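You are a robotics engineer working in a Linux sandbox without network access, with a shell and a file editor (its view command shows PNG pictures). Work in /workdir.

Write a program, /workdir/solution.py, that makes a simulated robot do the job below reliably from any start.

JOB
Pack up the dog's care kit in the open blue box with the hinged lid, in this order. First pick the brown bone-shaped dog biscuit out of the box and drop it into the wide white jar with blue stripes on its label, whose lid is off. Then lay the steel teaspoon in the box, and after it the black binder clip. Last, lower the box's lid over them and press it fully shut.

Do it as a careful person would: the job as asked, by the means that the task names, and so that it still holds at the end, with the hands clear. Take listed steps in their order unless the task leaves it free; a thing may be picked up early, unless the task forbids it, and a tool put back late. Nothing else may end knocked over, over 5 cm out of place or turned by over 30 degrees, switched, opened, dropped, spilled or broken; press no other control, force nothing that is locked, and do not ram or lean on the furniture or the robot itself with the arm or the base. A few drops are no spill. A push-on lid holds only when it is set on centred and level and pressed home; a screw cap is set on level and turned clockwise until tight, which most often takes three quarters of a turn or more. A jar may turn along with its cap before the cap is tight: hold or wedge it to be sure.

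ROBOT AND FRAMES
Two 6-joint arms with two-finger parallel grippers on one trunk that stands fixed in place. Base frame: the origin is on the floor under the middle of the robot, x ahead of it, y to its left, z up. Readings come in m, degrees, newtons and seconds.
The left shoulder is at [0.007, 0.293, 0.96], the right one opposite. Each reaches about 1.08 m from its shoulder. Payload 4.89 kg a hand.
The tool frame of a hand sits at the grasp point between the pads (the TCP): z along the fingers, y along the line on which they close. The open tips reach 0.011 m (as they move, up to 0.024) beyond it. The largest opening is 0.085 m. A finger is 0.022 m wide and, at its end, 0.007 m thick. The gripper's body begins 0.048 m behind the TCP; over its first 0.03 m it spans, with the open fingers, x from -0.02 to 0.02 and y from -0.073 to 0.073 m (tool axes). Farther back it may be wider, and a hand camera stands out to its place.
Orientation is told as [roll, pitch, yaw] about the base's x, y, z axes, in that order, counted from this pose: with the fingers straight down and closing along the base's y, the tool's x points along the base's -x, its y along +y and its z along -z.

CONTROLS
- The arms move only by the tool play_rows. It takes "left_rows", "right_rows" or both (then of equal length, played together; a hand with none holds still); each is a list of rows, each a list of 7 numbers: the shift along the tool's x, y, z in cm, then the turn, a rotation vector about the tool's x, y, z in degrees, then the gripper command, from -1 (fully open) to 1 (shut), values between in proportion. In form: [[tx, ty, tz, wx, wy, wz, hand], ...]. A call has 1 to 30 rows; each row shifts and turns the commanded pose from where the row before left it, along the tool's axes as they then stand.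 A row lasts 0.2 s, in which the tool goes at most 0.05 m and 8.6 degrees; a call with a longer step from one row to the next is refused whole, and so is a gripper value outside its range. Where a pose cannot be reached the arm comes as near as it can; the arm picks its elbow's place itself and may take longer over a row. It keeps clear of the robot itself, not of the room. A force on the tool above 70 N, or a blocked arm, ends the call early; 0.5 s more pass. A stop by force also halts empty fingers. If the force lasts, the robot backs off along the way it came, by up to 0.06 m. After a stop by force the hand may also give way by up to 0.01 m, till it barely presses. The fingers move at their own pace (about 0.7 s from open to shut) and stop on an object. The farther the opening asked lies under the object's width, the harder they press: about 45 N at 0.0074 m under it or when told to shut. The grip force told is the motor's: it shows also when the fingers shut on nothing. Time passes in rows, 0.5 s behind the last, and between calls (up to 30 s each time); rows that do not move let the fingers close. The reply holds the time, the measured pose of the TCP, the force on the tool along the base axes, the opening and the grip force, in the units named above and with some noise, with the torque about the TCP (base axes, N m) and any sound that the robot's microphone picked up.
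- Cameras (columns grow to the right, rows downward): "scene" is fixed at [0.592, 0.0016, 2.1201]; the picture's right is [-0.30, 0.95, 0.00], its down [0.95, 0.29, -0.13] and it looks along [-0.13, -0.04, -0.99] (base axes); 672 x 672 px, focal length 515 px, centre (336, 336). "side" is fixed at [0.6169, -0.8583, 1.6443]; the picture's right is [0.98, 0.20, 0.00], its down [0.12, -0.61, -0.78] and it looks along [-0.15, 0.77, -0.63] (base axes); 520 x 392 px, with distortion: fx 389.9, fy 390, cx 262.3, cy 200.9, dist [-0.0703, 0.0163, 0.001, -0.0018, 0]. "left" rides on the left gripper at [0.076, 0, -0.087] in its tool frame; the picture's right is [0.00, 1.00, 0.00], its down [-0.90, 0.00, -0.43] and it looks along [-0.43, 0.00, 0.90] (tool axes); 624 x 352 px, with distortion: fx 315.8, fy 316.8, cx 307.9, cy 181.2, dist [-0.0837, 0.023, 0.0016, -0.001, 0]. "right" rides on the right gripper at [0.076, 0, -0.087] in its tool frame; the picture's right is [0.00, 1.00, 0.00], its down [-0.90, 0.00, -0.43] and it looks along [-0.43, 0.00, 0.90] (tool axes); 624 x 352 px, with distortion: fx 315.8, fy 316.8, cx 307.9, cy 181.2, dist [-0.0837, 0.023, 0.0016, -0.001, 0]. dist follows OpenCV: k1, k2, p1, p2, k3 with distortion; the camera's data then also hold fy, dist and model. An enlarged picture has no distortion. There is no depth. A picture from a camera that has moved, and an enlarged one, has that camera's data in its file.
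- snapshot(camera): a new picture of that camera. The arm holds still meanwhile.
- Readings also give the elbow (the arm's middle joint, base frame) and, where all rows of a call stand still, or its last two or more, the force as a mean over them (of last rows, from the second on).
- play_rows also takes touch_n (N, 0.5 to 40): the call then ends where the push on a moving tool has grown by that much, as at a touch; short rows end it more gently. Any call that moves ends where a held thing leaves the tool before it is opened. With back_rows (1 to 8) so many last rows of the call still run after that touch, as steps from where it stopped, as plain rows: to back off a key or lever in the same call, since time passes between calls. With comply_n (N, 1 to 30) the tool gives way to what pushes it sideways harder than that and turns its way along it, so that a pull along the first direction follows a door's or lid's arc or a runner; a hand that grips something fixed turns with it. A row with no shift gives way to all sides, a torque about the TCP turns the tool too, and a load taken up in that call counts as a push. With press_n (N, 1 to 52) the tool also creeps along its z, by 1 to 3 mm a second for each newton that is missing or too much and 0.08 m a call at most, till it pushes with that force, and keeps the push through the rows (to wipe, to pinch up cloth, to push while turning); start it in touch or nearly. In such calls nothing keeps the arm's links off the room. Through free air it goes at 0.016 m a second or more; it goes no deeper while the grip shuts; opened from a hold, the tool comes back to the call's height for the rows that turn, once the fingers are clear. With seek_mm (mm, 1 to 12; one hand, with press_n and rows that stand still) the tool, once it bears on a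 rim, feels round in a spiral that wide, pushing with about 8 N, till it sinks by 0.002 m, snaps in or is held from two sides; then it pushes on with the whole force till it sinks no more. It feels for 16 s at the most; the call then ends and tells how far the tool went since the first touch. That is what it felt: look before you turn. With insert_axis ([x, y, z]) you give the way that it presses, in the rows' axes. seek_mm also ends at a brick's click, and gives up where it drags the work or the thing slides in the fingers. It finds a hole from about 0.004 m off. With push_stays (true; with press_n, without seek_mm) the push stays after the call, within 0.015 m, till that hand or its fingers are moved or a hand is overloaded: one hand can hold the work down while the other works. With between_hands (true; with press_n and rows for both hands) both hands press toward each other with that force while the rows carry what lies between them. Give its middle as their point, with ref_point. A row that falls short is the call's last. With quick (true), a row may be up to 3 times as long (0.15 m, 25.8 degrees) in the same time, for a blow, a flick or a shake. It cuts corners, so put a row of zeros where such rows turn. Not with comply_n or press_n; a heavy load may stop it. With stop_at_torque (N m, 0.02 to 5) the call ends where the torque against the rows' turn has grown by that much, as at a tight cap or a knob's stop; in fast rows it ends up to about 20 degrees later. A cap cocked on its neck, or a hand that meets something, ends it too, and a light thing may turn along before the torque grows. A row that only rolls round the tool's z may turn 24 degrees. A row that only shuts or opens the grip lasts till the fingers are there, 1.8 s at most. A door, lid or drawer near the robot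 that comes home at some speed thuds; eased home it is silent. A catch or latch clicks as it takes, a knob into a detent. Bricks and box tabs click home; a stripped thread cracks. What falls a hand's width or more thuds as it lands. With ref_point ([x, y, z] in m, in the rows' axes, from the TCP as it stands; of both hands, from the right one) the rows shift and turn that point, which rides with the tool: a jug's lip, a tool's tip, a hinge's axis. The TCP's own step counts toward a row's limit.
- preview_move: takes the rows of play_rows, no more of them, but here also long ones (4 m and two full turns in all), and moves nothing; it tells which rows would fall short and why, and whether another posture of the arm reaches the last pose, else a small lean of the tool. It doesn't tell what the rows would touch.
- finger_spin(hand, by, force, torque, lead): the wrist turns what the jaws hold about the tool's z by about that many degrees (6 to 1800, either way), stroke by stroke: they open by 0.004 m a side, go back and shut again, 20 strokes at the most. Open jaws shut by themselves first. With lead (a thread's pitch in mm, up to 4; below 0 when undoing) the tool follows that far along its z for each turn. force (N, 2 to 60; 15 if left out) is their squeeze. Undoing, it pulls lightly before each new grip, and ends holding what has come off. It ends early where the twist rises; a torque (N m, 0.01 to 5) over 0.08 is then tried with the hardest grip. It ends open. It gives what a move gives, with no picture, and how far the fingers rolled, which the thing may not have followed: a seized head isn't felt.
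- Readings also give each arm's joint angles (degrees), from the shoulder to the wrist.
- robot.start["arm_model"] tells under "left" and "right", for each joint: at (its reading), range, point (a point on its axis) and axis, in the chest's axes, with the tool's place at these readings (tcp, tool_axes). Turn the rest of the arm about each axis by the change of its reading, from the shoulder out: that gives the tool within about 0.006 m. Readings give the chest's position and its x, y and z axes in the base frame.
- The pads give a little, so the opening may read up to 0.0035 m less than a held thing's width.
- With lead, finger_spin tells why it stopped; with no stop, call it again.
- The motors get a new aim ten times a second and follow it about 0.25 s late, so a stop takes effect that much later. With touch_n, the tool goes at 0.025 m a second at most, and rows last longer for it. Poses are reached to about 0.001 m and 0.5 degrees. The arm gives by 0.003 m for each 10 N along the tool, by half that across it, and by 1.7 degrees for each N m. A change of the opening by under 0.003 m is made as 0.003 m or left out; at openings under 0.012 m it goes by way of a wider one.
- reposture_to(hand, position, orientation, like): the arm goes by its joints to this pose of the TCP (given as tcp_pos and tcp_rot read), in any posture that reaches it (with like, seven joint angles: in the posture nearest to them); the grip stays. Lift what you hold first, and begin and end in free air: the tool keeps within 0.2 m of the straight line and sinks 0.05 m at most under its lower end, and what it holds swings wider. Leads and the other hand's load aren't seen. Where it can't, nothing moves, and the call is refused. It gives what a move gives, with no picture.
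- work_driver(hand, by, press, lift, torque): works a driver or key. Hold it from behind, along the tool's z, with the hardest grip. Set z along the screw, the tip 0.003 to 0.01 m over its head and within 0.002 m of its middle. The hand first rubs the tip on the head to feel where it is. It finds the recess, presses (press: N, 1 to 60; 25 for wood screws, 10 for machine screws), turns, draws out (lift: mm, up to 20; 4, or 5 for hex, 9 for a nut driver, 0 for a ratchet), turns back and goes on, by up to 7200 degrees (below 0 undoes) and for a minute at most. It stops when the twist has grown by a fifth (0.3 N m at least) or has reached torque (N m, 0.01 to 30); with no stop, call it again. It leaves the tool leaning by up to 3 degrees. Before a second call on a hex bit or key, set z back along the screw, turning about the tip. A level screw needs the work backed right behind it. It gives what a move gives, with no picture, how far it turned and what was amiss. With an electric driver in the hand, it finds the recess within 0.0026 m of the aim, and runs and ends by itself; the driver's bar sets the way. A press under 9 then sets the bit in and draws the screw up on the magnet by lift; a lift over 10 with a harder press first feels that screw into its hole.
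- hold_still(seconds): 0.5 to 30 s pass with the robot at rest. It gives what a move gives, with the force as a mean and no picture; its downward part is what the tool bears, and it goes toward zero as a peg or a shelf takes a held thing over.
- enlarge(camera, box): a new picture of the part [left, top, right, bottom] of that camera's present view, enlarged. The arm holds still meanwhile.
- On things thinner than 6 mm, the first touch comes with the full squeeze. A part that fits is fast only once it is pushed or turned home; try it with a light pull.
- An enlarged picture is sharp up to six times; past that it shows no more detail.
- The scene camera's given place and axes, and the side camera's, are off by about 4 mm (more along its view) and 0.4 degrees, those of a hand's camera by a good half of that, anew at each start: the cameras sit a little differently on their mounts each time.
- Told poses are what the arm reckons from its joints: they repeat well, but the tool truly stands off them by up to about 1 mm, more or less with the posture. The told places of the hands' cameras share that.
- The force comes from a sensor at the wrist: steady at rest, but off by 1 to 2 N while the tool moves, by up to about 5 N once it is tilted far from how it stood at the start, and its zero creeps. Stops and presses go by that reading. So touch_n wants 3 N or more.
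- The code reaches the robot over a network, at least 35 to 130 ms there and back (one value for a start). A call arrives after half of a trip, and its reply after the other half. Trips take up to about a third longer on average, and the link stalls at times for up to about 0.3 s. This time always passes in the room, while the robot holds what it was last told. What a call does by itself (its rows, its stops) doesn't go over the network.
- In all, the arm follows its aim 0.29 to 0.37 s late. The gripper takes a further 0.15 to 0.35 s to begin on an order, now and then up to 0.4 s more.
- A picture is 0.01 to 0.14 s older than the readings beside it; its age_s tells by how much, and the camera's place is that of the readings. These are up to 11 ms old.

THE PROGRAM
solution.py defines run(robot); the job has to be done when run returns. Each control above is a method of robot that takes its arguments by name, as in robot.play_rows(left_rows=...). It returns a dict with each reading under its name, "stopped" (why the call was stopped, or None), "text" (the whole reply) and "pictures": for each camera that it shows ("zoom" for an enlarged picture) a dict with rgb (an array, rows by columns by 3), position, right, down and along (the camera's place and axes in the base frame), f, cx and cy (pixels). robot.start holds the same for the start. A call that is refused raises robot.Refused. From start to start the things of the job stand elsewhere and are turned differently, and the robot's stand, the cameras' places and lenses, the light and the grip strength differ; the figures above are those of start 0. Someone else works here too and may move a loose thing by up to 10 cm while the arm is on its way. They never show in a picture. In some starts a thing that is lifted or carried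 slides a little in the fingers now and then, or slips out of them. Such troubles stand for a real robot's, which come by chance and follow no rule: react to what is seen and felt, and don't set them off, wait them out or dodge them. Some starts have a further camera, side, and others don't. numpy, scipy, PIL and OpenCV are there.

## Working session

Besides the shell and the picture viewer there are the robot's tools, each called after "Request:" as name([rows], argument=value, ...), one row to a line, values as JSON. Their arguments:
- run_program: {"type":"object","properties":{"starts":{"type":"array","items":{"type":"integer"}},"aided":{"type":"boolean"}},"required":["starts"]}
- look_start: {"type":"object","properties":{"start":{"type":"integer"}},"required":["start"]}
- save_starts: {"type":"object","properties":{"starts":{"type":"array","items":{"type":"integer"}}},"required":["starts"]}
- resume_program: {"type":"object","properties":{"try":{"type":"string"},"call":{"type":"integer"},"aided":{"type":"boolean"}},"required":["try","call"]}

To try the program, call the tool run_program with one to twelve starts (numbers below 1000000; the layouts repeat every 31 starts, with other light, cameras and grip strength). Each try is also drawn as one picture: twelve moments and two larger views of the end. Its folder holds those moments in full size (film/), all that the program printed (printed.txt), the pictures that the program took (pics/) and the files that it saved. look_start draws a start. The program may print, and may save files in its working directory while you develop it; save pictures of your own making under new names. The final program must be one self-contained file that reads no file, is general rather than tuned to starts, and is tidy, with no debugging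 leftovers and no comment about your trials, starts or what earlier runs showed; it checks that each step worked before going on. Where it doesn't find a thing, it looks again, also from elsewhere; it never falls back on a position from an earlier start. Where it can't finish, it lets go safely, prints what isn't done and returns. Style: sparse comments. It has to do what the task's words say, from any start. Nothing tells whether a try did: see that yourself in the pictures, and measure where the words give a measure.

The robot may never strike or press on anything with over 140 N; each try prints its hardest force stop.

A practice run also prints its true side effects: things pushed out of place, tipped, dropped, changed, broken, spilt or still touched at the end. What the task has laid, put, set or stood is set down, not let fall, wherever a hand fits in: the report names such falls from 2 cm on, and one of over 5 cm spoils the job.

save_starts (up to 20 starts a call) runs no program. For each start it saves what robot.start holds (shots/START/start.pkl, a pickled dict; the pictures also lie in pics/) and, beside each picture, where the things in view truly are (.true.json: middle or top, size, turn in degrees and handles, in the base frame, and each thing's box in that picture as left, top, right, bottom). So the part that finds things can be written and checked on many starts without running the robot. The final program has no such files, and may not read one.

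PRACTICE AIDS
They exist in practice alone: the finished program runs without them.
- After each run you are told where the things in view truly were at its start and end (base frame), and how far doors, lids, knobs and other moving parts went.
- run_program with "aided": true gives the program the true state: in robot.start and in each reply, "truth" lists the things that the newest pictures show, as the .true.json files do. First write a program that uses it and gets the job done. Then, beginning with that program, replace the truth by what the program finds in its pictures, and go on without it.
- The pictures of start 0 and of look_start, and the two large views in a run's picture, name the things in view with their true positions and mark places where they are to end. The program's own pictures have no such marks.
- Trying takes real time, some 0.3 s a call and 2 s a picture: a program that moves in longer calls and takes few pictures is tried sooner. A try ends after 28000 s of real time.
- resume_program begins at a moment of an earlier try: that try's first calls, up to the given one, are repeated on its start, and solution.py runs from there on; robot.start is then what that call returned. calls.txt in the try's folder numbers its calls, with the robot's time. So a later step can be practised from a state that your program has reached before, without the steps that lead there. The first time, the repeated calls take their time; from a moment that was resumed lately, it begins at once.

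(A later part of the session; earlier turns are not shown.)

```bash
cd /workdir && cat src/a_geom.py src/b_view.py src/c_box.py
```

```text
"""Packs the dog's care kit: biscuit into the jar, spoon and clip into the box, lid shut.

Lengths are in metres and angles in degrees. A spot is (x, y, yaw) on a level surface. A hand pose is
(x, y, z, lean about x, lean about y, yaw), with the fingers straight down at zero lean.
"""
from copy import copy
from dataclasses import dataclass, replace
from itertools import dropwhile, product
from typing import Callable

import cv2
import numpy as np
from scipy import ndimage
from scipy.optimize import minimize
from scipy.spatial import cKDTree
from scipy.spatial.transform import Rotation

DOWN = np.diag([-1.0, 1.0, -1.0])
SIDES = {"left": 1, "right": -1}
FULL_OPENING = 0.085
MAX_YAW = 130
HOVER = 0.045
FORK = 0.052
ATTEMPTS = 6


class Trouble(Exception):
    """A step went wrong and may be tried again."""


class Slip(Trouble):
    def __init__(self, thing, spot):
        super().__init__(f"the {thing.name} slipped out of the fingers")
        self.thing, self.spot = thing, spot


def wrap(angle, period=360):
    return (angle + period / 2) % period - period / 2


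def heading(yaw):
    return np.array([np.cos(np.radians(yaw)), np.sin(np.radians(yaw))])


def shifted(spot, by, yaw):
    return spot + [*by * heading(yaw), 0]


def spin(*vector):
    return Rotation.from_rotvec(vector, degrees=True).as_matrix()


def axes_of(pose):
    return spin(pose[3], pose[4], 0) @ spin(0, 0, pose[5]) @ DOWN


def pose_of(position, axes):
    along = axes[:, 2]
    pivot = np.cross([0, 0, -1], along)
    lean = pivot / np.sinc(np.arccos(np.clip(-along[2], -1, 1)) / np.pi) * 180 / np.pi
    level = spin(*lean).T @ axes @ DOWN
    return np.array([*position, lean[0], lean[1], np.degrees(np.arctan2(level[1, 0], level[0, 0]))])


def raised(pose, by):
    return pose + [0, 0, by, 0, 0, 0]


def tip_reach(opening):
    """How far the finger tips stand beyond the TCP; they swing on an arc."""
    return np.sqrt(0.0575 ** 2 - (opening / 2 - 0.0057) ** 2) - 0.033


def finger_blocks(opening):
    """The fingers as blocks in the tool frame: x from, x to, half width in y, z from, z to."""
    tip, pad = tip_reach(opening), opening / 2
    return [(-0.011, 0.011, pad + 0.007, tip - 0.012, tip),
            (-0.011, 0.011, pad + 0.013, tip - 0.031, tip - 0.012),
            (-0.014, 0.014, pad + 0.019, tip - 0.042, tip - 0.031),
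            (-0.020, 0.020, pad + 0.031, tip - 0.062, tip - 0.042),
            (-0.020, 0.020, 0.063 + 0.12 * opening, -0.078, tip - 0.062)]


WRIST_BLOCKS = [(-0.066, 0.094, 0.025, -0.13, -0.078), (-0.04, 0.04, 0.04, -0.14, -0.07),
                (-0.048, 0.048, 0.048, -0.3, -0.14)]


def block_gap(points, blocks):
    """The least signed distance between any of the points and any of the blocks."""
    x0, x1, half, z0, z1 = np.float32(blocks).T[..., None]
    x, y, z = np.float32(points).T
    beyond = np.array([np.maximum(x0 - x, x - x1), np.abs(y) - half, np.maximum(z0 - z, z - z1)])
    gaps = np.sqrt(np.sum(np.maximum(beyond, 0) ** 2, 0)) + np.minimum(beyond.max(0), 0)
    return gaps.min(initial=1.0)


def spare_reach(side, pose):
    """How much farther the upper arm and forearm could stretch with the tool in this pose."""
    along = axes_of(pose)[:, 2]
    wrist = pose[:3] - 0.242 * along - [0.06, 0.42 * SIDES[side], 0.96]
    bearing = np.arctan2(wrist[1], wrist[0]) + SIDES[side] * np.arcsin(0.127 / max(np.hypot(*wrist[:2]), 0.127))
    normal = np.array([np.sin(bearing), -np.cos(bearing), 0])
    link = np.cross(normal, along)
    return 0.812 - np.linalg.norm(wrist - 0.127 * SIDES[side] * normal - 0.1 * link / np.linalg.norm(link))


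def along_way(poses, step, turn=8):
    """Poses on the straight legs between the given ones, no farther apart than step and turn."""
    result = []
    for a, b in zip(poses, poses[1:]):
        count = max(np.linalg.norm(b[:3] - a[:3]) / step, np.linalg.norm(b[3:] - a[3:]) / turn)
        result += list(np.linspace(a, b, int(np.ceil(count)) + 1)[1:])
    return result


def cheapest(options, penalty, limit=np.inf):
    """Of (cost, option) pairs, the option with the least cost plus penalty; None if none is within the limit."""
    least, best = np.inf, None
    for cost, option in sorted(options, key=lambda pair: pair[0]):
        if cost >= least:
            break
        extra = 0
        for part in penalty(option):
            extra += part
            if cost + extra >= least or extra > limit:
                break
        else:
            least, best = cost + extra, option
    return best


class View:
    """A picture with its camera, balanced so that the counter is grey."""

    def __init__(self, picture, white=None):
        rgb = np.asarray(picture["rgb"], np.float32) + 4
        if white is None:
            white = np.median((rgb / rgb.mean(2, keepdims=True)).reshape(-1, 3), 0)
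        self.white, self.rgb = white, rgb / white
        self.origin = np.array(picture["position"])
        self.axes = np.array([picture["right"], picture["down"], picture["along"]])
        self.focal = np.array([picture["f"], picture.get("fy", picture["f"])])
        self.centre = np.array([picture["cx"], picture["cy"]]) - 0.5
        self.lens = picture.get("dist", np.zeros(5))
        self.clear = np.ones(rgb.shape[:2], np.float32)

    def project(self, points):
        local = (points - self.origin) @ self.axes.T
        depth = np.maximum(local[..., 2], 0.01)
        x, y = local[..., 0] / depth, local[..., 1] / depth
        k1, k2, p1, p2, k3 = self.lens
        r = np.minimum(x * x + y * y, 2.5)
        gain = 1 + r * (k1 + r * (k2 + r * k3))
        x, y = np.clip(x, -9, 9), np.clip(y, -9, 9)
        bent = np.stack([x * gain + 2 * p1 * x * y + p2 * (r + 2 * x * x),
                         y * gain + 2 * p2 * x * y + p1 * (r + 2 * y * y)], -1)
        return (bent * self.focal + self.centre).astype(np.float32)

    def ray(self, pixel):
        direction = np.array([*(pixel - self.centre) / self.focal, 1]) @ self.axes
        return direction / np.linalg.norm(direction)

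    def sample(self, image, points):
        return cv2.remap(image, self.project(points), None, cv2.INTER_LINEAR)

    def silhouette(self, solids):
        mask = np.zeros(self.clear.shape, np.uint8)
        for points in solids:
            cv2.fillConvexPoly(mask, np.int32(cv2.convexHull(self.project(points)) * 16), 255, cv2.LINE_AA, 4)
        return mask / np.float32(255)

    def without(self, solids, margin=3):
        part = copy(self)
        part.clear = self.clear * (cv2.dilate(self.silhouette(solids), np.ones((2 * margin + 1,) * 2)) == 0)
        return part

    def within(self, solids):
        part = copy(self)
        part.clear = self.clear * self.silhouette(solids)
        return part

    def without_fingers(self, pose, opening):
        corners = [np.array(list(product((x0, x1), (side * opening / 2, side * y), (z0, z1))))
                   for x0, x1, y, z0, z1 in finger_blocks(opening) for side in (1, -1)]
        return self.without([c @ axes_of(pose).T + pose[:3] for c in corners], 5)

    def without_hand(self, pose, opening):
        corners = [np.array(list(product((x0, x1), (-y, y), (z0, z1))))
                   for x0, x1, y, z0, z1 in finger_blocks(opening) + WRIST_BLOCKS]
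        return self.without([c @ axes_of(pose).T + pose[:3] for c in corners], 5)

    def plan(self, centre, half, z, step):
        """The picture as a map of the plane at height z: colours, where they are valid, and the points."""
        xs, ys = (c + np.arange(-h, h + step / 2, step) for c, h in zip(centre, np.broadcast_to(half, 2)))
        points = np.stack(np.broadcast_arrays(xs[:, None], ys[None], z), -1)
        pixel = np.linalg.norm(self.origin - [*centre[:2], z]) / self.focal[0]
        rgb = cv2.GaussianBlur(self.rgb, (0, 0), max(0.5, 0.4 * step / pixel))
        valid = self.sample(self.clear, points) > 0.99
        nearest = ndimage.distance_transform_edt(~valid, return_distances=False, return_indices=True)
        return np.maximum(self.sample(rgb, points)[tuple(nearest)], 1), valid, points

    def blue(self):
        red, green, blue = cv2.split(cv2.GaussianBlur(self.rgb, (0, 0), 0.7))
        return ((blue - red) / (blue + red) > 0.24) & (blue > 1.25 * green)

    def bare(self):
        """Where the picture shows wide, plain, grey ground."""
        colour = cv2.GaussianBlur(np.log(self.rgb + 12), (0, 0), 1.3)
        level = colour.mean(2)
        slope = np.gradient(level)
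        sharp = np.hypot(*(s - cv2.GaussianBlur(s, (0, 0), 3) for s in slope))
        plain = (sharp < 0.009) & (np.hypot(*slope) < 0.04) & (np.ptp(colour, axis=2) < 0.25) & (self.clear > 0)
        plain &= level > np.percentile(level[plain], 75) - 0.9 if plain.any() else False
        patches, _ = ndimage.label(ndimage.binary_erosion(plain, iterations=3, border_value=1))
        wide = np.bincount(patches.ravel()) > 0.03 * patches.size
        return np.float32(ndimage.binary_dilation(wide[patches] & (patches > 0), iterations=3))


def rounded(half_x, half_y, radius, z):
    """Evenly spaced points on a level rectangle with round corners."""
    loop = np.array([(np.array([half_x, half_y]) - radius) * np.sign(heading(start + 45)) + radius * heading(start + a)
                     for start in range(0, 361, 90) for a in range(0, 91, 10)][:41])
    run = np.r_[0, np.cumsum(np.linalg.norm(np.diff(loop, axis=0), axis=1))]
    stations = np.linspace(0, run[-1], 110, endpoint=False)
    return np.c_[np.interp(stations, run, loop[:, 0]), np.interp(stations, run, loop[:, 1]), np.full(110, z)]


def lofted(lower, upper, count):
    return np.linspace(lower, upper, count).reshape(-1, 3)


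@dataclass
class Box:
    """The box's frame has its origin on the counter under its middle and x toward the hinge."""
    x: float
    y: float
    z: float
    yaw: float
    angle: float

    FLOOR, RIM, TOP = 0.004, 0.043, 0.0735
    HINGE = np.array([0.071, 0, 0.044])
    LIP = 0.147
    BASE = lofted(rounded(0.062, 0.097, 0.02, 0.004), rounded(0.068, 0.1035, 0.023, RIM), 6)
    LINING = lofted(rounded(0.058, 0.094, 0.018, 0.008), rounded(0.065, 0.1005, 0.02, RIM), 6)
    LID = lofted(rounded(0.068, 0.1035, 0.023, 0.045), rounded(0.063, 0.097, 0.02, 0.07), 4)
    LID_PLATE = np.mgrid[-0.055:0.06:0.01, -0.09:0.095:0.01, 0.068:0.069].reshape(3, -1).T
    TAB = np.mgrid[-0.076:-0.07:0.01, -0.03:0.035:0.006, 0.038:0.045:0.006].reshape(3, -1).T

    @property
    def middle(self):
        return np.array([self.x, self.y])

    def place(self, points):
        return points @ spin(0, 0, self.yaw).T + [self.x, self.y, self.z]

    def local(self, xy):
        return (np.asarray(xy)[..., :2] - self.middle) @ spin(0, 0, self.yaw)[:2, :2]

    def contains(self, xy):
        return np.all(np.abs(self.local(xy)) < [0.066, 0.102], -1)

    def stands_at(self, other):
        return np.linalg.norm(self.middle - other.middle) < 0.012 and abs(self.yaw - other.yaw) < 6

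    def swung(self, points):
        return self.place((points - self.HINGE) @ spin(0, self.angle, 0).T + self.HINGE)

    def solids(self, grown=0.0):
        scale = 1 + grown / np.array([0.068, 0.1035, np.inf])
        return [self.place(self.BASE * scale), self.swung(self.LID * scale)]

    def surface(self):
        return np.r_[self.place(np.r_[self.BASE, self.LINING, self.TAB]),
                     self.swung(np.r_[self.LID, self.LID_PLATE, self.TAB])]


FIELDS = dict(x=0.01, y=0.01, z=0.01, yaw=4, angle=8)


def fit_box(views, box, free=("x", "y", "yaw")):
    """Moves the named fields of the box till its silhouette covers the blue; gives it and the overlap."""
    scales = np.array([FIELDS[name] for name in free])
    start = np.array([getattr(box, name) for name in free])
    targets = []
    for view in views:
        patches, _ = ndimage.label(view.blue())
        touched = np.unique(patches[view.silhouette(box.solids()) > 0.5])
        targets.append((view, ndimage.binary_fill_holes(np.isin(patches, touched[touched > 0])) * view.clear))

    def build(steps):
        return replace(box, **dict(zip(free, start + steps * scales)))

    def mismatch(steps):
        solids, overlaps = build(steps).solids(), []
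        for view, blue in targets:
            shape = view.silhouette(solids) * view.clear
            common = np.vdot(shape, blue)
            overlaps.append(common / (shape.sum() + blue.sum() - common + 1))
        return -np.mean(overlaps)

    steps = np.zeros(len(free))
    for size in (1.5, 0.4):
        simplex = steps + size * np.r_[np.zeros((1, len(free))), np.eye(len(free))]
        best = minimize(mismatch, steps, method="Nelder-Mead",
                        options=dict(initial_simplex=simplex, xatol=0.02, fatol=1e-4, maxfev=250))
        steps = best.x
    return build(steps), -best.fun


def discover_box(views):
    """Finds the box with nothing known, from where the lines of sight to the largest blue patches meet."""
    normal, target, useful = np.zeros((3, 3)), np.zeros(3), []
    for view in views:
        patches, count = ndimage.label(ndimage.binary_closing(view.blue(), iterations=3))
        sizes = np.bincount(patches.ravel())[1:]
        if count and sizes.max() > 2500:
            ray = view.ray(np.argwhere(patches == sizes.argmax() + 1).mean(0)[::-1])
            across = np.eye(3) - np.outer(ray, ray)
            normal, target, useful = normal + across, target + across @ view.origin, useful + [view]
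    if len(useful) < 2:
        return None
    middle = np.linalg.lstsq(normal, target, rcond=None)[0]
    for yaw in (0, 45, -45, 90, -90):
        guesses = (Box(*middle[:2] - 0.04 * heading(yaw), middle[2] - 0.06, yaw, 100),
                   Box(*middle[:2], middle[2] - 0.04, yaw, 3))
        box = max((fit_box(useful, guess, FIELDS) for guess in guesses), key=lambda pair: pair[1])[0]
        box, overlap = fit_box(useful, box, FIELDS)
        if overlap > 0.88:
            return box
    return None
```

```bash
cd /workdir && cat src/d_things.py src/f_hand.py
```

```text
def brownness(rgb, step):
    return np.clip(((rgb[..., 0] - rgb[..., 2]) / (rgb[..., 0] + rgb[..., 2]) - 0.05) / 0.15, 0, 1)


def against_peak(strength, step, least):
    """Scales a map by its highest value nearby, so that soft shadows fade beside the thing that casts them."""
    peak = ndimage.uniform_filter(ndimage.maximum_filter(strength, int(0.03 / step)), int(0.008 / step))
    return np.clip(strength / np.maximum(peak, least), 0, 1)


def against_ground(level, step):
    """A map less its median round each point, so that wide things and their edges vanish."""
    return level - cv2.medianBlur(np.uint8(level * 40), int(0.0375 / step) * 2 + 1) / np.float32(40)


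def darkness(rgb, step):
    return np.minimum(1.25 * against_peak(-against_ground(np.log(rgb[..., 2]), step) - 0.1, step, 1.0), 1)


def detail(level, step):
    band = np.abs(ndimage.gaussian_filter(level, 0.0006 / step) - ndimage.gaussian_filter(level, 0.0018 / step))
    strength = ndimage.gaussian_filter(np.maximum(band - 0.006, 0), 0.0015 / step)
    return np.tanh(3 * against_peak(strength, step, 0.05))


def glitter(rgb, step):
    return detail(against_ground(np.log(rgb.mean(2) + 16), step), step)


def unlike_counter(rgb, valid, step):
    level = np.log(rgb.mean(2) + 16)
    odd = np.maximum(np.ptp(np.log(rgb + 16), axis=2) - 0.25, np.abs(level - np.median(level[valid])) - 0.6)
    return np.maximum(np.clip(odd / 0.2, 0, 1), detail(level, step))


def unlike_box(rgb, valid, step):
    blueness = (rgb[..., 2] - rgb[..., 0]) / (rgb[..., 2] + rgb[..., 0])
    grey = 1.3 - 1.6 * blueness / max(np.median(blueness[valid]), 0.2)
    dark = -against_ground(np.log(rgb[..., 2]), step) / 0.5 - 0.6
    return np.clip(np.maximum(grey, dark), 0, 1)


def bar(a, b, start, end, half):
    """Signed distance from a rectangle that lies along the a axis."""
    along, across = np.maximum(start - a, a - end), np.abs(b) - half
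    return np.hypot(np.maximum(along, 0), np.maximum(across, 0)) + np.minimum(np.maximum(along, across), 0)


def biscuit_shape(a, b):
    return [(np.minimum(bar(np.abs(a), b, 0.013, 0.029, 0.0135), bar(a, b, -0.028, 0.028, 0.008)), 1)]


def spoon_shape(a, b):
    return [(bar(a, b, -0.071, 0.03, 0.0055), 0.85), (0.018 * (np.hypot((a - 0.048) / 0.024, b / 0.016) - 1), 0.85)]


def clip_shape(a, b):
    return [(bar(a, b, -0.012, 0.012, 0.0165), 1), (bar(a, b, 0.012, 0.041, 0.008), 0.55)]


@dataclass(frozen=True)
class Thing:
    """A small thing; its yaw points to the spoon's bowl or the clip's wire handles."""
    name: str
    evidence: Callable
    shape: Callable
    least_score: float
    extent: tuple       # from and to along its length, half width, height
    grips: tuple        # offset along its length, width between the pads
    topples: tuple      # ways to push it over when it stands on an edge, from its yaw
    brittle: bool = False

    def footprint(self, spot):
        a, b = np.mgrid[-0.07:0.071:0.004, -0.016:0.017:0.004].reshape(2, -1)
        inside = np.min([d for d, _ in self.shape(a, b)], 0) <= 0
        return spot[:2] + np.outer(a[inside], heading(spot[2])) + np.outer(b[inside], heading(spot[2] + 90))

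    def solids(self, spot, floor):
        flat = self.footprint(spot)
        return [np.array([[*xy, floor + z] for xy in part for z in (0, self.extent[3])])
                for part in np.array_split(flat, 3)]


BISCUIT = Thing("biscuit", brownness, biscuit_shape, 0.5, extent=(-0.029, 0.029, 0.014, 0.012),
                grips=((0, 0.028),), topples=(90, -90), brittle=True)
SPOON = Thing("spoon", glitter, spoon_shape, 0.46, extent=(-0.07, 0.07, 0.015, 0.014),
              grips=((-0.008, 0.007), (0.006, 0.006), (-0.022, 0.008), (-0.036, 0.008)), topples=())
CLIP = Thing("clip", darkness, clip_shape, 0.48, extent=(-0.012, 0.041, 0.016, 0.017),
             grips=((0, 0.032),), topples=(0, 180))


def match(view, thing, centre, half, z, step, yaws, allowed=None, boxed=False):
    """The best fit of the thing's outline, with calm ground round it, to a map of the view: score and spot."""
    reach = max(np.abs(thing.extent[:2])) + 0.022
    rgb, valid, points = view.plan(centre, np.add(half, reach), z, step)
    wanted = np.all(np.abs(points[..., :2] - centre[:2]) <= half, -1)
    if allowed:
        wanted = wanted * allowed(points[..., :2])
    best = (0.0, None)
    if not (wanted.any() and valid.any()):
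        return best
    evidence = np.float32(valid * (unlike_box(rgb, valid, step) if boxed else thing.evidence(rgb, step)))
    clutter = np.float32(np.where(valid, np.maximum(evidence, 0 if boxed else unlike_counter(rgb, valid, step)), 0.25))
    hidden = np.float32(0.35 * ~valid)
    x, y = np.mgrid[-int(reach / step):int(reach / step) + 1, -int(reach / step):int(reach / step) + 1] * step

    def weigh(image, kernel):
        return cv2.filter2D(image, -1, np.float32(kernel), borderType=cv2.BORDER_CONSTANT)

    for yaw in yaws:
        c, s = heading(yaw)
        parts = thing.shape(c * x + s * y, c * y - s * x)
        model = np.max([level * np.clip(0.5 - d / 0.002, 0, 1) for d, level in parts], 0)
        distance = np.min([d for d, _ in parts], 0)
        ring = (distance > 0.007) & (distance < 0.022)
        fit = weigh(evidence, 2 * model) - weigh(evidence ** 2, distance < 0.006) + weigh(hidden, model ** 2)
        score = (fit / np.sum(model ** 2) - weigh(clutter, ring / ring.sum())) * wanted
        peak = np.unravel_index(score.argmax(), score.shape)
        if score[peak] > best[0]:
            best = (float(score[peak]), np.array([*points[peak][:2], yaw]))
    return best


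def locate(view, thing, centre, half, z, yaws, allowed, boxed):
    score, spot = match(view, thing, centre, half, z, 0.002, yaws, allowed, boxed)
    if score < 0.15:
        return score, spot
    return match(view, thing, spot, 0.006, z, 0.001, spot[2] + np.arange(-7.5, 8, 1.5), allowed, boxed)


JAR = "jar"
JAR_HEIGHT, JAR_RADIUS = 0.103, 0.052


def locate_jar(view, centre, half, counter, allowed=None):
    """The jar's mouth shows as a bright ring round a darker inside: score and spot."""
    step = 0.0015
    rgb, valid, points = view.plan(centre, np.add(half, 0.06), counter + JAR_HEIGHT, step)
    level = np.log(rgb.mean(2))
    total, count = np.zeros((2, *level.shape), np.float32)

    def sampled(image, offset):
        return cv2.warpAffine(image, np.array([[1, 0, -offset[1] / step], [0, 1, -offset[0] / step]]), level.shape[::-1])

    for angle in range(0, 360, 6):
        rim, inner, deep = (radius * heading(angle) for radius in (0.0435, 0.038, 0.02))
        seen = sampled(np.float32(valid), rim) * sampled(np.float32(valid), inner) > 0.99
        edge, depth = (sampled(level, rim) - sampled(level, at) for at in (inner, deep))
        total += seen * np.clip(np.minimum(edge / 0.4, depth / 0.4), -0.5, 1)
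        count += seen
    score = total / np.maximum(count, 36) * np.all(np.abs(points[..., :2] - centre[:2]) <= half, -1)
    if allowed:
        score *= allowed(points[..., :2])
    score = cv2.GaussianBlur(score, (0, 0), 1)
    peak = np.unravel_index(score.argmax(), score.shape)
    return float(score[peak]), np.array([*points[peak][:2], 0])


class Hand:
    def __init__(self, robot, side):
        self.robot, self.side = robot, side
        self.reading = robot.start
        self.asked = FULL_OPENING
        self.white = None
        self.hold = None
        self.home = np.array([0.42, 0.35 * SIDES[side], 1.27, 0, -15, 0])

    def read(self, name):
        return self.reading[f"{self.side}_{name}"]

    @property
    def pose(self):
        axes = Rotation.from_euler("xyz", self.read("tcp_rot"), degrees=True).as_matrix() @ DOWN
        return pose_of(self.read("tcp_pos"), axes)

    def holding(self):
        return self.read("opening") > 0.001 and self.read("grip_force") > 1.2

    def send(self, steps, **options):
        rows = [[*map(float, step), 1 - 2 * self.asked / FULL_OPENING] for step in steps]
        try:
            self.reading = self.robot.play_rows(**{f"{self.side}_rows": rows}, **options)
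        except self.robot.Refused as refusal:
            raise Trouble(f"a move was refused: {refusal}")
        return self.reading["stopped"] or ""

    def play(self, steps, **options):
        """Plays rows with the present grip; tells whether a touch ended them."""
        for first in range(0, len(steps), 30):
            stopped = self.send(steps[first:first + 30], **options)
            if self.hold and ("left the tool" in stopped or not self.holding()):
                lost, self.hold, self.asked = self.hold, None, self.hold.width + 0.009
                self.send([np.zeros(6)])
                raise Slip(lost.thing, lost.spot(self.pose)[0])
            if "as much as was asked" in stopped:
                return True
            if stopped:
                self.send([[0, 0, -0.5, 0, 0, 0]] * 8)
                raise Trouble(stopped)
        return False

    def move(self, poses, step=0.04, **options):
        way = [self.pose]
        way += along_way(way + list(poses), step)
        touched = self.play([[*100 * (b[:3] - a[:3]) @ axes_of(a),
                              *Rotation.from_matrix(axes_of(a).T @ axes_of(b)).as_rotvec(degrees=True)]
                             for a, b in zip(way, way[1:])], **options)
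        if not touched and np.linalg.norm(self.pose[:3] - way[-1][:3]) > 0.02:
            raise Trouble("the hand fell short of its goal")
        return touched

    def feel_to(self, pose, beyond, force=3.5, step=0.0012):
        """Goes down to a pose and on by beyond, slowly at the end, till it touches; tells whether it did."""
        return (self.move([raised(pose, 0.02)], 0.005, touch_n=force)
                or self.move([raised(pose, -beyond)], step, touch_n=force))

    def rise(self, by, step=0.01):
        self.move([raised(self.pose, by)], step)

    def grip(self, opening):
        self.asked = float(np.clip(opening, 0, FULL_OPENING))
        self.play([np.zeros(6)])

    def release(self, opening):
        self.hold = None
        self.grip(opening)

    def close_on(self, hold):
        """A brittle thing is squeezed only a little under its width, harder only if it bears too lightly."""
        for under in (0.002, 0.003, 0.004) if hold.thing.brittle else (hold.width,):
            if self.asked < hold.width:
                self.grip(hold.width + 0.005)
            self.grip(hold.width - under)
            self.play(np.zeros((3, 6)))
            if self.read("grip_force") > 4.5:
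                break
        if not self.holding():
            self.grip(hold.opening)
            raise Trouble(f"the fingers closed beside the {hold.thing.name}")
        self.hold = replace(hold, opening=self.read("opening"))

    def look(self):
        view = View(self.robot.snapshot(camera=self.side)["pictures"][self.side], self.white)
        self.white = view.white
        return view.without_fingers(self.pose, self.read("opening"))
```

```bash
cd /workdir && cat src/e_scene.py; cat dev/debug.py; grep -n "_DROP\|_SKIP" solution.py | head
```

```text
@dataclass(frozen=True)
class Hold:
    """How the hand stands to a thing: turn is its yaw less the thing's; it leans by pitch and roll."""
    thing: Thing
    offset: float
    turn: float
    width: float
    opening: float
    pitch: float = 0
    roll: float = 0

    def corner(self):
        """How far the lowest corner of a leaning finger hangs under the middle of the tips."""
        return np.abs(np.sin(np.radians([self.pitch, self.roll]))) @ [0.011, self.opening / 2 + 0.007]

    def pose(self, spot, floor):
        """The hand's pose with its tips on the floor round the thing."""
        yaw = wrap(spot[2] + self.turn)
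        lean = spin(0, 0, yaw) @ [self.roll, self.pitch, 0]
        pose = np.array([*spot[:2] + self.offset * heading(spot[2]), floor + self.corner(), *lean[:2], yaw])
        pose[:3] -= axes_of(pose)[:, 2] * tip_reach(self.opening)
        return pose

    def spot(self, pose):
        """Where the held thing is, and the height of its underside."""
        tips = pose[:3] + axes_of(pose)[:, 2] * tip_reach(self.opening)
        yaw = pose[5] - self.turn
        return np.array([*tips[:2] - self.offset * heading(yaw), yaw]), tips[2] - self.corner()


class Scene:
    """What is known of the counter: the box, the spots of the other things, and the space seen to be empty."""

    def __init__(self, box, views):
        self.box, self.spots = box, {}
        ground = np.mgrid[0.2:1.1:0.005, -0.8:0.8:0.01, box.z:box.z + 0.5][..., 0].transpose(1, 2, 0)
        bare = np.max([view.sample(view.bare(), ground) for view in views], 0) > 0.5
        bare = ndimage.binary_opening(bare, np.ones((8, 1)))
        fronts = ground[bare.argmax(0), 0, 0][bare.any(0)]
        self.edge = min(np.median(fronts) if len(fronts) else np.inf, box.x - 0.07)
        self.cells = np.moveaxis(np.mgrid[self.edge + 0.02:self.edge + 0.6:0.01, -0.8:0.8:0.01,
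                                          box.z + 0.01:box.z + 0.195:0.01], 0, -1)
        self.empty = np.zeros(self.cells.shape[:3], bool)
        for view in views:
            self.carve(view)

    def carve(self, view):
        rows = self.cells.reshape(len(self.cells), -1, 3)
        self.empty |= view.sample(view.bare(), rows).reshape(self.empty.shape) > 0.9

    def seen_low(self, xy):
        """Whether nothing tall can stand at these places."""
        index = np.moveaxis((xy - self.cells[0, 0, 0, :2]) / 0.01, -1, 0)
        return ndimage.map_coordinates(self.empty[..., :10].any(2), index, order=0, mode="nearest")

    def take(self, thing):
        """The place of a thing that has been picked up is empty; gives its spot."""
        spot = self.spots.pop(thing)
        self.empty[cKDTree(thing.footprint(spot)).query(self.cells[:, :, 0, :2])[0] < 0.03] = True
        return spot

    def move_box(self, box):
        """What lies in the box goes with it when it has been moved."""
        old, self.box = self.box, box
        if not box.stands_at(old):
            for thing, spot in self.spots.items():
                if old.contains(spot):
                    self.spots[thing] = np.array([*box.place(np.r_[old.local(spot), 0])[:2], spot[2] + box.yaw - old.yaw])

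    def floor(self, spot):
        return self.box.z + Box.FLOOR * self.box.contains(spot)

    def jar_surface(self):
        ring = rounded(JAR_RADIUS, JAR_RADIUS, JAR_RADIUS, 0)[::3]
        top = ring + [0, 0, JAR_HEIGHT]
        return np.r_[lofted(ring, top, 10), lofted(top * [0.2, 0.2, 1], top, 4)] + [*self.spots[JAR][:2], self.box.z]

    def obstacles(self, but=None):
        """Points on all that is in the way. Where a known thing stands, its model replaces the rough map."""
        known = {None: self.box.surface()}
        for thing, spot in self.spots.items():
            if thing is JAR:
                known[thing] = self.jar_surface()
            else:
                flat = thing.footprint(spot)
                known[thing] = np.c_[flat, np.full(len(flat), self.floor(spot) + 0.7 * thing.extent[3])]
        columns = self.cells[:, :, 0, :2]
        near = cKDTree(np.concatenate(list(known.values()))[:, :2]).query(columns, distance_upper_bound=0.03)[0]
        filled = np.logical_and.accumulate(~self.empty, 2)
        filled &= (np.isinf(near) & ~self.box.contains(columns) & filled[..., 2])[..., None]
        filled &= ndimage.binary_opening(filled, np.ones((2, 2, 1)))
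        skin = filled & ~ndimage.binary_erosion(filled)
        return cKDTree(np.concatenate([self.cells[skin]] + [p for k, p in known.items() if k is None or k is not but]))

    def spot_in(self, view, thing, centre, half, shunned=(), yaws=range(-180, 180, 6)):
        """Looks for a thing round centre, on the counter and in the box: score and spot."""
        def allowed(xy):
            fresh = np.all([np.linalg.norm(xy - s[:2], axis=-1) > 0.03 for s in shunned], 0)
            return (xy[..., 0] > self.edge - 0.01) & fresh

        if thing is JAR:
            return locate_jar(view, centre, half, self.box.z, allowed)
        drop = [np.array(list(product((self.edge - 0.12, self.edge + 0.002), (y, y + 0.05), (self.box.z,))))
                for y in np.arange(-0.8, 0.8, 0.05)]
        hidden = self.box.solids(0.007) + drop + ([self.jar_surface()] if JAR in self.spots else [])
        z = self.box.z + thing.extent[3] / 2
        view = view.without([piece for other, spot in self.spots.items() if other not in (thing, JAR)
                             for piece in other.solids(spot, self.floor(spot))])
        found = [locate(view.without(hidden), thing, centre, half, z, yaws,
                        lambda xy: allowed(xy) * np.where(self.seen_low(xy), 1, 0.75), False)]
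        inner = self.box.middle
        if np.all(np.abs(inner - centre[:2]) < np.add(half, 0.1)):
            inside = view.within(self.box.solids(-0.006)[:1])
            found.append(locate(inside, thing, inner, 0.1, z + Box.FLOOR, yaws, lambda xy: (
                allowed(xy) & self.box.contains(xy) & np.all(np.abs(xy - centre[:2]) <= half, -1)), True))
        return max(found, key=lambda pair: pair[0])


class Planner:
    """Chooses poses and ways for one hand that keep clear of all but the named thing, and within reach."""

    def __init__(self, scene, hand, but=None):
        self.scene, self.hand, self.obstacles = scene, hand, scene.obstacles(but)

    def crowding(self, pose, opening, margin, load=None):
        """0 while the hand and its load keep the margin, 1 at a touch, more in a collision."""
        axes = axes_of(pose)
        points = self.obstacles.data[self.obstacles.query_ball_point(pose[:3] - 0.06 * axes[:, 2], 0.125 + margin)]
        gaps = [block_gap((points - pose[:3]) @ axes, finger_blocks(opening) + WRIST_BLOCKS),
                spare_reach(self.hand.side, pose)]
        # Wall cupboards hang over the back of a counter, and the wrist stands 0.3 m over the TCP.
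        wrist = pose[:3] - 0.3 * axes[:, 2]
        gaps.append(max(self.scene.edge + 0.32 - wrist[0], self.scene.box.z + 0.46 - wrist[2]))
        if load:
            spot, bottom = load.spot(pose)
            gaps.append(0.7 * block_gap((points - [*spot[:2], bottom]) @ spin(0, 0, spot[2]),
                                        [(*load.thing.extent[:3], -0.003, load.thing.extent[3])]))
        return np.sum(np.maximum(1 - np.array(gaps) / margin, 0) ** 3)

    def low_road(self, goal):
        """The farthest pose on the level way toward the goal to which the load can be carried without climbing."""
        last, hold, least = self.hand.pose, self.hand.hold, np.inf
        for pose in [last] + along_way([last, np.r_[goal[:2], last[2], goal[3:]]], 0.01):
            crowding = self.crowding(pose, hold.opening, 0.025, hold)
            if crowding > least + 0.01:
                break
            last, least = pose, min(least, crowding)
        return last

    def route(self, goal):
        """A short way to the goal that keeps clear."""
        start, opening = self.hand.pose, self.hand.read("opening")
        front = min(start[0], goal[0], self.scene.edge + 0.12)
        bends = [[], [(goal[0], start[1])], [(start[0], goal[1])], [(front, start[1]), (front, goal[1])]]
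        heights = [*np.arange(min(start[2], goal[2]), self.scene.box.z + 0.28, 0.015), max(start[2], goal[2])]
        ways = [[start, goal]]
        for bend, z in product(bends, heights):
            places = [start[:2], *bend, goal[:2]]
            turns = np.linspace(start[3:], goal[3:], len(places))
            ways.append([start, *(np.array([*xy, z, *t]) for xy, t in zip(places, turns)), goal])
        options = [(np.linalg.norm(np.diff(way, axis=0)[:, :3], axis=1).sum(), way) for way in ways]
        return cheapest(options, lambda way: (
            self.crowding(pose, opening, 0.02, self.hand.hold) for pose in along_way(way, 0.012)))[1:]

    def vantage(self, point, yaw=0, rises=(0.14, 0.19, 0.25)):
        """A pose from which the hand's camera sees the point."""
        options = []
        for rise, turned, lean in product(rises, (yaw, 0, 45, -45, 90, -90), (0, 12, 24)):
            pose = np.array([*point, 0, -lean, turned])
            pose[:3] -= axes_of(pose)[:, 2] * rise
            options.append((3 * rise + 0.01 * lean + 0.001 * abs(turned - yaw), pose))
        pose = cheapest(options, lambda pose: [self.crowding(pose, max(FORK, self.hand.asked), 0.02)], limit=1)
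        if pose is None:
            raise Trouble("there is no room for the hand to look")
        return pose

    def descent(self, hold, spot, load=None, above=0.0):
        pose = hold.pose(spot, self.scene.floor(spot) + above)
        return (self.crowding(raised(pose, rise), hold.opening, 0.012, load) / 2 for rise in (0, 0.02, HOVER))

    def rate(self, hold, spot):
        """A cost for leaning and for turning the hand far."""
        yaw = wrap(spot[2] + hold.turn)
        cost = 0.004 * (abs(hold.pitch) + abs(hold.roll)) + 0.0005 * abs(yaw - self.hand.pose[5])
        return cost if abs(yaw) <= MAX_YAW else np.inf

    def hold(self, thing, spot):
        """The plainest hold for which the hand fits in, if any."""
        options, rolls = [], (0,) if thing.brittle else (0, 7, -7)
        for (rank, (offset, width)), turn, slack, pitch, roll in product(
                enumerate(thing.grips), (0, 180), (0.017, 0.011), (0, 8, -8, 16, -16), rolls):
            hold = Hold(thing, offset, turn, width, width + slack, pitch, roll)
            options.append((0.04 * rank + 0.1 * (slack < 0.017) + 0.01 * abs(roll) + self.rate(hold, spot), hold))
        return cheapest(options, lambda hold: self.descent(hold, spot), limit=0.2)

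    def stroke(self, thing, start, end, height):
        """The poses between which the shut tips pass at a height over the spots, if the hand fits in."""
        tips = [Hold(thing, thing.grips[0][0], turn, 0, 0, *lean) for turn in range(0, 360, 90)
                for lean in product((0, 10, -10, 20, -20), repeat=2)]
        tip = cheapest([(self.rate(tip, start), tip) for tip in tips], lambda tip: (
            part / 2 for spot in np.linspace(start, end, 3) for part in self.descent(tip, spot, above=height)), limit=0.3)
        return tip and [tip.pose(spot, self.scene.floor(start) + height) for spot in (start, end)]

    def drag(self, thing, spot):
        """The stroke that slides a hemmed-in thing to where it can be taken."""
        def awkwardness(goal):
            hold = self.hold(thing, goal)
            yield self.rate(hold, goal) + 3 * sum(self.descent(hold, goal, hold)) if hold else np.inf
            yield 0 if self.stroke(thing, spot, goal, thing.extent[3]) else np.inf

        box, front = self.scene.box, min(thing.footprint(spot)[:, 0].min(), self.scene.edge + 0.01)
        goals = [(far, shifted(spot, far, way)) for far in (0.025, 0.05, 0.08) for way in range(0, 360, 30)]
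        goal = cheapest([(far, goal) for far, goal in goals if box.contains(goal) == box.contains(spot)
                         and thing.footprint(goal)[:, 0].min() >= front], awkwardness)
        if goal is None:
            raise Trouble(f"there is no room for the hand at the {thing.name}")
        return self.stroke(thing, spot, goal, thing.extent[3])

    def berth(self):
        """A free spot in the box for the held thing, toward the front so that room is left."""
        box, hold, options = self.scene.box, self.hand.hold, []
        middle = sum(hold.thing.extent[:2]) / 2
        for x, y, yaw in product(np.arange(-0.03, 0.031, 0.006), (0, 0.02, -0.02, 0.04, -0.04),
                                 box.yaw + np.arange(0, 360, 90)):
            spot = np.array([*box.place(np.array([x, y, 0]))[:2] - middle * heading(yaw), yaw])
            if box.contains(hold.thing.footprint(spot)).all():
                options.append((5 * abs(x + 0.03) + 3 * abs(y) + self.rate(hold, spot), spot))
        opened = replace(hold, opening=hold.width + 0.009)
        return cheapest(options, lambda spot: self.descent(opened, spot, opened))

    def jar_pose(self):
        """A pose with the held biscuit in the middle of the jar's mouth."""
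        jar, options = self.scene.spots[JAR], []
        for yaw, lean in product(range(-120, 121, 30), (0, 10)):
            hold = replace(self.hand.hold, pitch=-lean * heading(yaw)[0], roll=-lean * heading(yaw)[1])
            pose = hold.pose(np.array([*jar[:2], yaw - hold.turn]), self.scene.box.z + JAR_HEIGHT - 0.028)
            options.append((0.001 * abs(yaw) + 0.02 * lean, pose))
        return cheapest(options, lambda pose: (
            self.crowding(raised(pose, rise), self.hand.hold.opening + 0.008, 0.02) for rise in (0, 0.035, 0.07)))


# ---- debug wrapper (development only)
import sys as _sys, time as _t, pickle as _pk, functools as _ft
_LOG=open('log.txt','w'); _D=[]; _JOB=[]
def _n(x):
    x=float(x); return ('%.0f'%x if abs(x)>=10 or x==int(x) else '%.1f'%x if abs(x)>1.6 else ('%.4f'%x).replace('0.','.',1) if abs(x)<1 else '%.4f'%x)
def _f(x):
    if isinstance(x,np.ndarray): return '['+' '.join(_n(v) if i<(3 if len(x)==6 else 2) else '%.0f'%v if len(x)==6 or abs(v)>1.6 else _n(v) for i,v in enumerate(x))+']'
    if isinstance(x,(float,np.floating)): return _n(x)
    if isinstance(x,Thing): return x.name
    if isinstance(x,Hand): return x.side[0].upper()
    if isinstance(x,View): return 'v%s'%getattr(x,'id','')
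    if isinstance(x,Hold): return 'Hold(off %.3f t%d op %.3f p%d r%d)'%(x.offset,x.turn,x.opening,x.pitch,x.roll)
    if isinstance(x,Box): return 'Box(%.4f %.4f %.4f %.1f %.1f)'%(x.x,x.y,x.z,x.yaw,x.angle)
    if isinstance(x,(tuple,list)): return '('+','.join(map(_f,x))+')'
    if callable(x): return 'fn'
    return str(x)
def _now(): return max(h.reading['time'] for h in _JOB[0].hands.values()) if _JOB else 0
def _log(*a):
    _LOG.write('%.0f '%_now()+' '.join(map(_f,a))+'\n');_LOG.flush()
def _trace(owner,name,extra=None,args=True):
    f=owner[name] if isinstance(owner,dict) else getattr(owner,name)
    @_ft.wraps(f)
    def g(*a,**k):
        t=_t.process_time()
        try: r=f(*a,**k)
        except Trouble as e:
            _log(name,'RAISED',str(e)[:70]);raise
        dt=_t.process_time()-t
        _log(name,*(a[0 if isinstance(owner,dict) else 1:] if args else ()),'>',r,*(extra(*a) if extra else ()),*(['[%.0fs]'%dt] if dt>1.5 else []))
        return r
    if isinstance(owner,dict): owner[name]=g
    else: setattr(owner,name,g)
_trace(Scene,'spot_in')
_PEN=[0]
_cheapest=cheapest
def cheapest(options,penalty,**k):
    r=_cheapest(options,penalty,**k);_PEN[0]=-1 if r is None else float(sum(penalty(r)));return r
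for _k in 'route low_road berth vantage jar_pose drag'.split(): _trace(Planner,_k,lambda *a:('pen','%.2f'%_PEN[0]),args=False)
_hold=Planner.hold
def _h(p,*a):
    r=_hold(p,*a)
    if _sys._getframe(1).f_code.co_name=='pick': _log('hold','>',r,'pen','%.2f'%_PEN[0])
    return r
Planner.hold=_h
_trace(globals(),'fit_box',args=False)
_hs=lambda h,*a:(h,h.pose,'op',h.read('opening'),h.read('grip_force'),'Fz',h.read('contact_force')[2],*[l for l in h.reading['text'].split('\n') if l.startswith('heard')])
for _k in 'move grip'.split(): _trace(Hand,_k,_hs,args=_k=='grip')
for _k in 'in_jar drop_in_jar lay_in_box lower_lid press_lid touch_lid search strays'.split(): _trace(Job,_k)
_trace(Job,'pick',lambda j,*a:(j.scene.box,))
_trace(Job,'check_load',lambda j,h,v:(h.hold,))
_NAMES={'dog biscuit':'B','teaspoon':'S','bag clip':'C','chew jar':'J','lunch box':'X'}
def _keep(cam,v,h=None):
    R=_LAST[0];p=dict(R['pictures'][cam]);p['rgb']=cv2.imencode('.png',p['rgb'])[1];j=_JOB[0];sc=j.scene
    v.id=len(_D)
    _D.append(dict(cam=cam,pic=p,pose=h and h.pose,opening=h and h.read('opening'),white=v.white,time=_now(),truth=R.get('truth'),
        held=[x.hold.thing.name for x in j.hands.values() if x.hold],hands={s:(x.pose,x.read('opening')) for s,x in j.hands.items()},
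        box=sc and (sc.box.x,sc.box.y,sc.box.z,sc.box.yaw,sc.box.angle),edge=sc and sc.edge,spots=sc and {getattr(k,'name',k):s for k,s in sc.spots.items()}))
    _log('LOOK',v.id,cam,*_changed(R))
_SEEN={}
def _changed(R):
    for t in R.get('truth') or []:
        if t['name'] in _NAMES and 'centre' in t:
            s='%s(%.3f %.3f %.3f %s %s)'%(_NAMES[t['name']],*t['centre'],t.get('yaw'),t.get('tilt'))
            if _SEEN.get(t['name'])!=s: _SEEN[t['name']]=s; yield s
_look=Hand.look
def _l(h):
    v=_look(h);_keep(h.side,v,h);return v
Hand.look=_l
_lookouts=Job.lookouts
def _lo(j,h):
    for v in _lookouts(j,h):
        if not hasattr(v,'id'): _keep('scene',v)
        yield v
Job.lookouts=_lo
_play=Hand.play
def _p(h,steps,**k):
    r=_play(h,steps,**k)
    if 'press_n' in k: _log('press',k['press_n'],*_hs(h))
    return r
Hand.play=_p
_init=Job.__init__
def _i(j,r): _init(j,r);_JOB.append(j)
Job.__init__=_i
_run=run
_LAST=[None]
class _R:
    def __init__(s,r): s.r=r
    def __getattr__(s,n): return getattr(s.r,n)
    def snapshot(s,**k):
        _LAST[0]=s.r.snapshot(**k);return _LAST[0]
def run(robot):
    robot=_R(robot)
    try: _run(robot)
    finally: _pk.dump(_D,open('views.pkl','wb'))
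1311:_DROP={'spoon':None,'clip':None,'biscuit':None}
1312:_SKIP=[]
1318:    _DROP.update(spoon=g.uniform(0.07,0.14),clip=g.uniform(0.05,0.13),biscuit=g.choice([None,g.uniform(0.03,0.16)])); print(_DROP)
1320:_SKIP=['shut_lid']''')
1323:    far=h.hold and _DROP.get(h.hold.thing.name)
1330:            _DROP[h.hold.thing.name]=None
1336:for _k in _SKIP: setattr(Job,_k,lambda j,*a:j.scene.spots.pop(BISCUIT,None))
```

Request:
run_program(starts=[63,64,65,66], aided=true)

```text
start 63: the program ran to its end; ended at 968 s after 229 calls; force stops 0; side effects: teaspoon was let fall 3 cm into its place; picture: runs/026_start63/film.png
truly, at the start (base frame, m): dog biscuit middle [0.57, -0.09, 0.925], turned 0.0 degrees; chew jar middle [0.481, -0.339, 0.966], turned -118.0 degrees; teaspoon middle [0.652, 0.11, 0.922], turned -81.0 degrees; lunch box top [0.57, -0.09, 0.919], turned -90.0 degrees; bag clip middle [0.586, 0.261, 0.923], turned 81.0 degrees; lunch box lid middle [0.682, -0.09, 1.025], turned to 105.0 degrees (shut 0.0, open 105.0); lunch box middle [0.57, -0.09, 0.936], turned -90.0 degrees; supplement bottle middle [0.74, 0.25, 0.957], turned -20.0 degrees
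truly, at the end (base frame, m): dog biscuit middle [0.477, -0.335, 0.925], turned 1.0 degrees; chew jar middle [0.481, -0.339, 0.966], turned -118.0 degrees; teaspoon middle [0.552, 0.013, 0.957], turned -85.0 degrees; lunch box top [0.57, -0.09, 0.919], turned -90.0 degrees; bag clip middle [0.586, 0.261, 0.923], turned 81.0 degrees; lunch box lid middle [0.682, -0.09, 1.025], turned to 105.0 degrees (shut 0.0, open 105.0); treat pouch middle [0.585, 0.58, 1.005], turned -40.0 degrees; lid middle [0.7, 0.51, 1.014], turned 60.0 degrees; supplement bottle middle [0.725, 0.39, 0.965], turned -10.0 degrees; pill vial middle [0.7, 0.51, 0.966], turned 60.0 degrees
truly, parts that move: lunch box lid turns from 0 (shut) to 105 (open) degrees: 105 at the start, 105 to 105 on the way, 105 at the end; pill drawer slides from 0 (shut) to 410 (open) mm: 0 at the start, 0 to 0 on the way, 0 at the end; turntable tray turns from 0 (shut) to 360 (open) degrees: 0 at the start, 0 to 0 on the way, 0 at the end
{'spoon': 0.10101289033024045, 'clip': 0.09987073082962433, 'biscuit': None}
Trouble: the spoon slipped out of the fingers.
Trouble: the spoon was not found.
Trouble: the spoon was not found.
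Trouble: the spoon was not found.
Trouble: the spoon was not found.
Trouble: the spoon was not found.
Not done: lay the spoon in the box, lay the clip in the box, shut the lid.

start 64: the program ran to its end; ended at 305 s after 158 calls; force stops 0; side effects: bag clip was dropped, not set down; bag clip was let fall 5 cm into its place; picture: runs/026_start64/film.png
truly, at the start (base frame, m): dog biscuit middle [0.62, -0.04, 0.925], turned 0.0 degrees; chew jar middle [0.627, -0.244, 0.966], turned -101.0 degrees; teaspoon middle [0.682, 0.179, 0.922], turned 168.0 degrees; lunch box top [0.62, -0.04, 0.919], turned -90.0 degrees; bag clip middle [0.509, 0.371, 0.923], turned 128.0 degrees; lunch box lid middle [0.732, -0.04, 1.025], turned to 105.0 degrees (shut 0.0, open 105.0)
truly, at the end (base frame, m): dog biscuit middle [0.626, -0.244, 0.925], turned 0.0 degrees; chew jar middle [0.627, -0.244, 0.966], turned -101.0 degrees; teaspoon middle [0.596, -0.043, 0.926], turned 69.0 degrees; lunch box top [0.62, -0.043, 0.919], turned -90.0 degrees; bag clip middle [0.576, -0.004, 0.927], turned 162.0 degrees; lunch box lid middle [0.732, -0.043, 1.025], turned to 105.0 degrees (shut 0.0, open 105.0)
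truly, parts that move: lunch box lid turns from 0 (shut) to 105 (open) degrees: 105 at the start, 105 to 105 on the way, 105 at the end; pill drawer slides from 0 (shut) to 410 (open) mm: 0 at the start, 0 to 0 on the way, 0 at the end; turntable tray turns from 0 (shut) to 360 (open) degrees: 0 at the start, 0 to 0 on the way, 0 at the end; battery drawer slides from 0 (shut) to 410 (open) mm: 0 at the start, 0 to 0 on the way, 0 at the end
{'spoon': 0.11646413838014338, 'clip': 0.08911131457551891, 'biscuit': 0.130085398214916}
Trouble: the biscuit slipped out of the fingers.
Trouble: the spoon slipped out of the fingers.
Trouble: the clip slipped out of the fingers.
Trouble: there is no room for the hand at the clip.
Trouble: there is no room for the hand at the clip.
Trouble: there is no room for the hand at the clip.
Trouble: there is no room for the hand at the clip.
Trouble: there is no room for the hand at the clip.
Not done: lay the clip in the box, shut the lid.

start 65: the program ran to its end; ended at 417 s after 184 calls; force stops 0; side effects: none; picture: runs/026_start65/film.png
truly, at the start (base frame, m): dog biscuit middle [0.62, 0.01, 0.925], turned 0.0 degrees; chew jar middle [0.654, -0.277, 0.966], turned -115.0 degrees; teaspoon middle [0.59, 0.192, 0.922], turned 41.0 degrees; lunch box top [0.62, 0.01, 0.919], turned -90.0 degrees; bag clip middle [0.654, 0.308, 0.923], turned -20.0 degrees; lunch box lid middle [0.732, 0.01, 1.025], turned to 105.0 degrees (shut 0.0, open 105.0)
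truly, at the end (base frame, m): dog biscuit middle [0.652, -0.278, 0.925], turned 0.0 degrees; chew jar middle [0.654, -0.277, 0.966], turned -115.0 degrees; teaspoon middle [0.596, 0.131, 0.95], turned 76.0 degrees; lunch box top [0.62, 0.01, 0.919], turned -90.0 degrees; bag clip middle [0.654, 0.308, 0.923], turned -20.0 degrees; lunch box lid middle [0.732, 0.01, 1.025], turned to 105.0 degrees (shut 0.0, open 105.0)
truly, parts that move: lunch box lid turns from 0 (shut) to 105 (open) degrees: 105 at the start, 105 to 105 on the way, 105 at the end; pill drawer slides from 0 (shut) to 410 (open) mm: 0 at the start, 0 to 0 on the way, 0 at the end
{'spoon': 0.07342948427551618, 'clip': 0.10678777057577533, 'biscuit': None}
Trouble: the spoon slipped out of the fingers.
Trouble: the spoon was not seen lying still and free.
Trouble: the spoon was not seen lying still and free.
Trouble: the spoon was not seen lying still and free.
Trouble: the spoon was not seen lying still and free.
Trouble: the spoon was not seen lying still and free.
Not done: lay the spoon in the box, lay the clip in the box, shut the lid.

start 66: the program ran to its end; ended at 596 s after 247 calls; force stops 0; side effects: biscuit broken; picture: runs/026_start66/film.png
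truly, at the start (base frame, m): dog biscuit middle [0.62, -0.04, 0.925], turned 0.0 degrees; chew jar middle [0.677, -0.393, 0.966], turned -85.0 degrees; teaspoon middle [0.552, 0.219, 0.922], turned 56.0 degrees; lunch box top [0.62, -0.04, 0.919], turned -90.0 degrees; bag clip middle [0.685, 0.415, 0.923], turned -60.0 degrees; lunch box lid middle [0.732, -0.04, 1.025], turned to 105.0 degrees (shut 0.0, open 105.0); lunch box middle [0.62, -0.04, 0.936], turned -90.0 degrees
truly, at the end (base frame, m): dog biscuit middle [118.7, 6.2, -59.994], turned 22.0 degrees; chew jar middle [0.677, -0.393, 0.966], turned -85.0 degrees; teaspoon middle [0.552, 0.219, 0.922], turned 56.0 degrees; lunch box top [0.62, -0.04, 0.919], turned -90.0 degrees; bag clip middle [0.685, 0.415, 0.923], turned -60.0 degrees; lunch box lid middle [0.732, -0.04, 1.025], turned to 105.0 degrees (shut 0.0, open 105.0)
truly, parts that move: lunch box lid turns from 0 (shut) to 105 (open) degrees: 105 at the start, 105 to 105 on the way, 105 at the end; pill drawer slides from 0 (shut) to 410 (open) mm: 0 at the start, 0 to 0 on the way, 0 at the end
{'spoon': 0.10124814337292076, 'clip': 0.07060772935683664, 'biscuit': 0.07517788869494646}
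Trouble: the biscuit slipped out of the fingers.
Trouble: the biscuit was not seen lying still and free.
Trouble: the biscuit was not seen lying still and free.
Trouble: the biscuit was not seen lying still and free.
Trouble: the biscuit was not seen lying still and free.
Trouble: the biscuit was not seen lying still and free.
Not done: drop the biscuit into the jar, lay the spoon in the box, lay the clip in the box, shut the lid.
```

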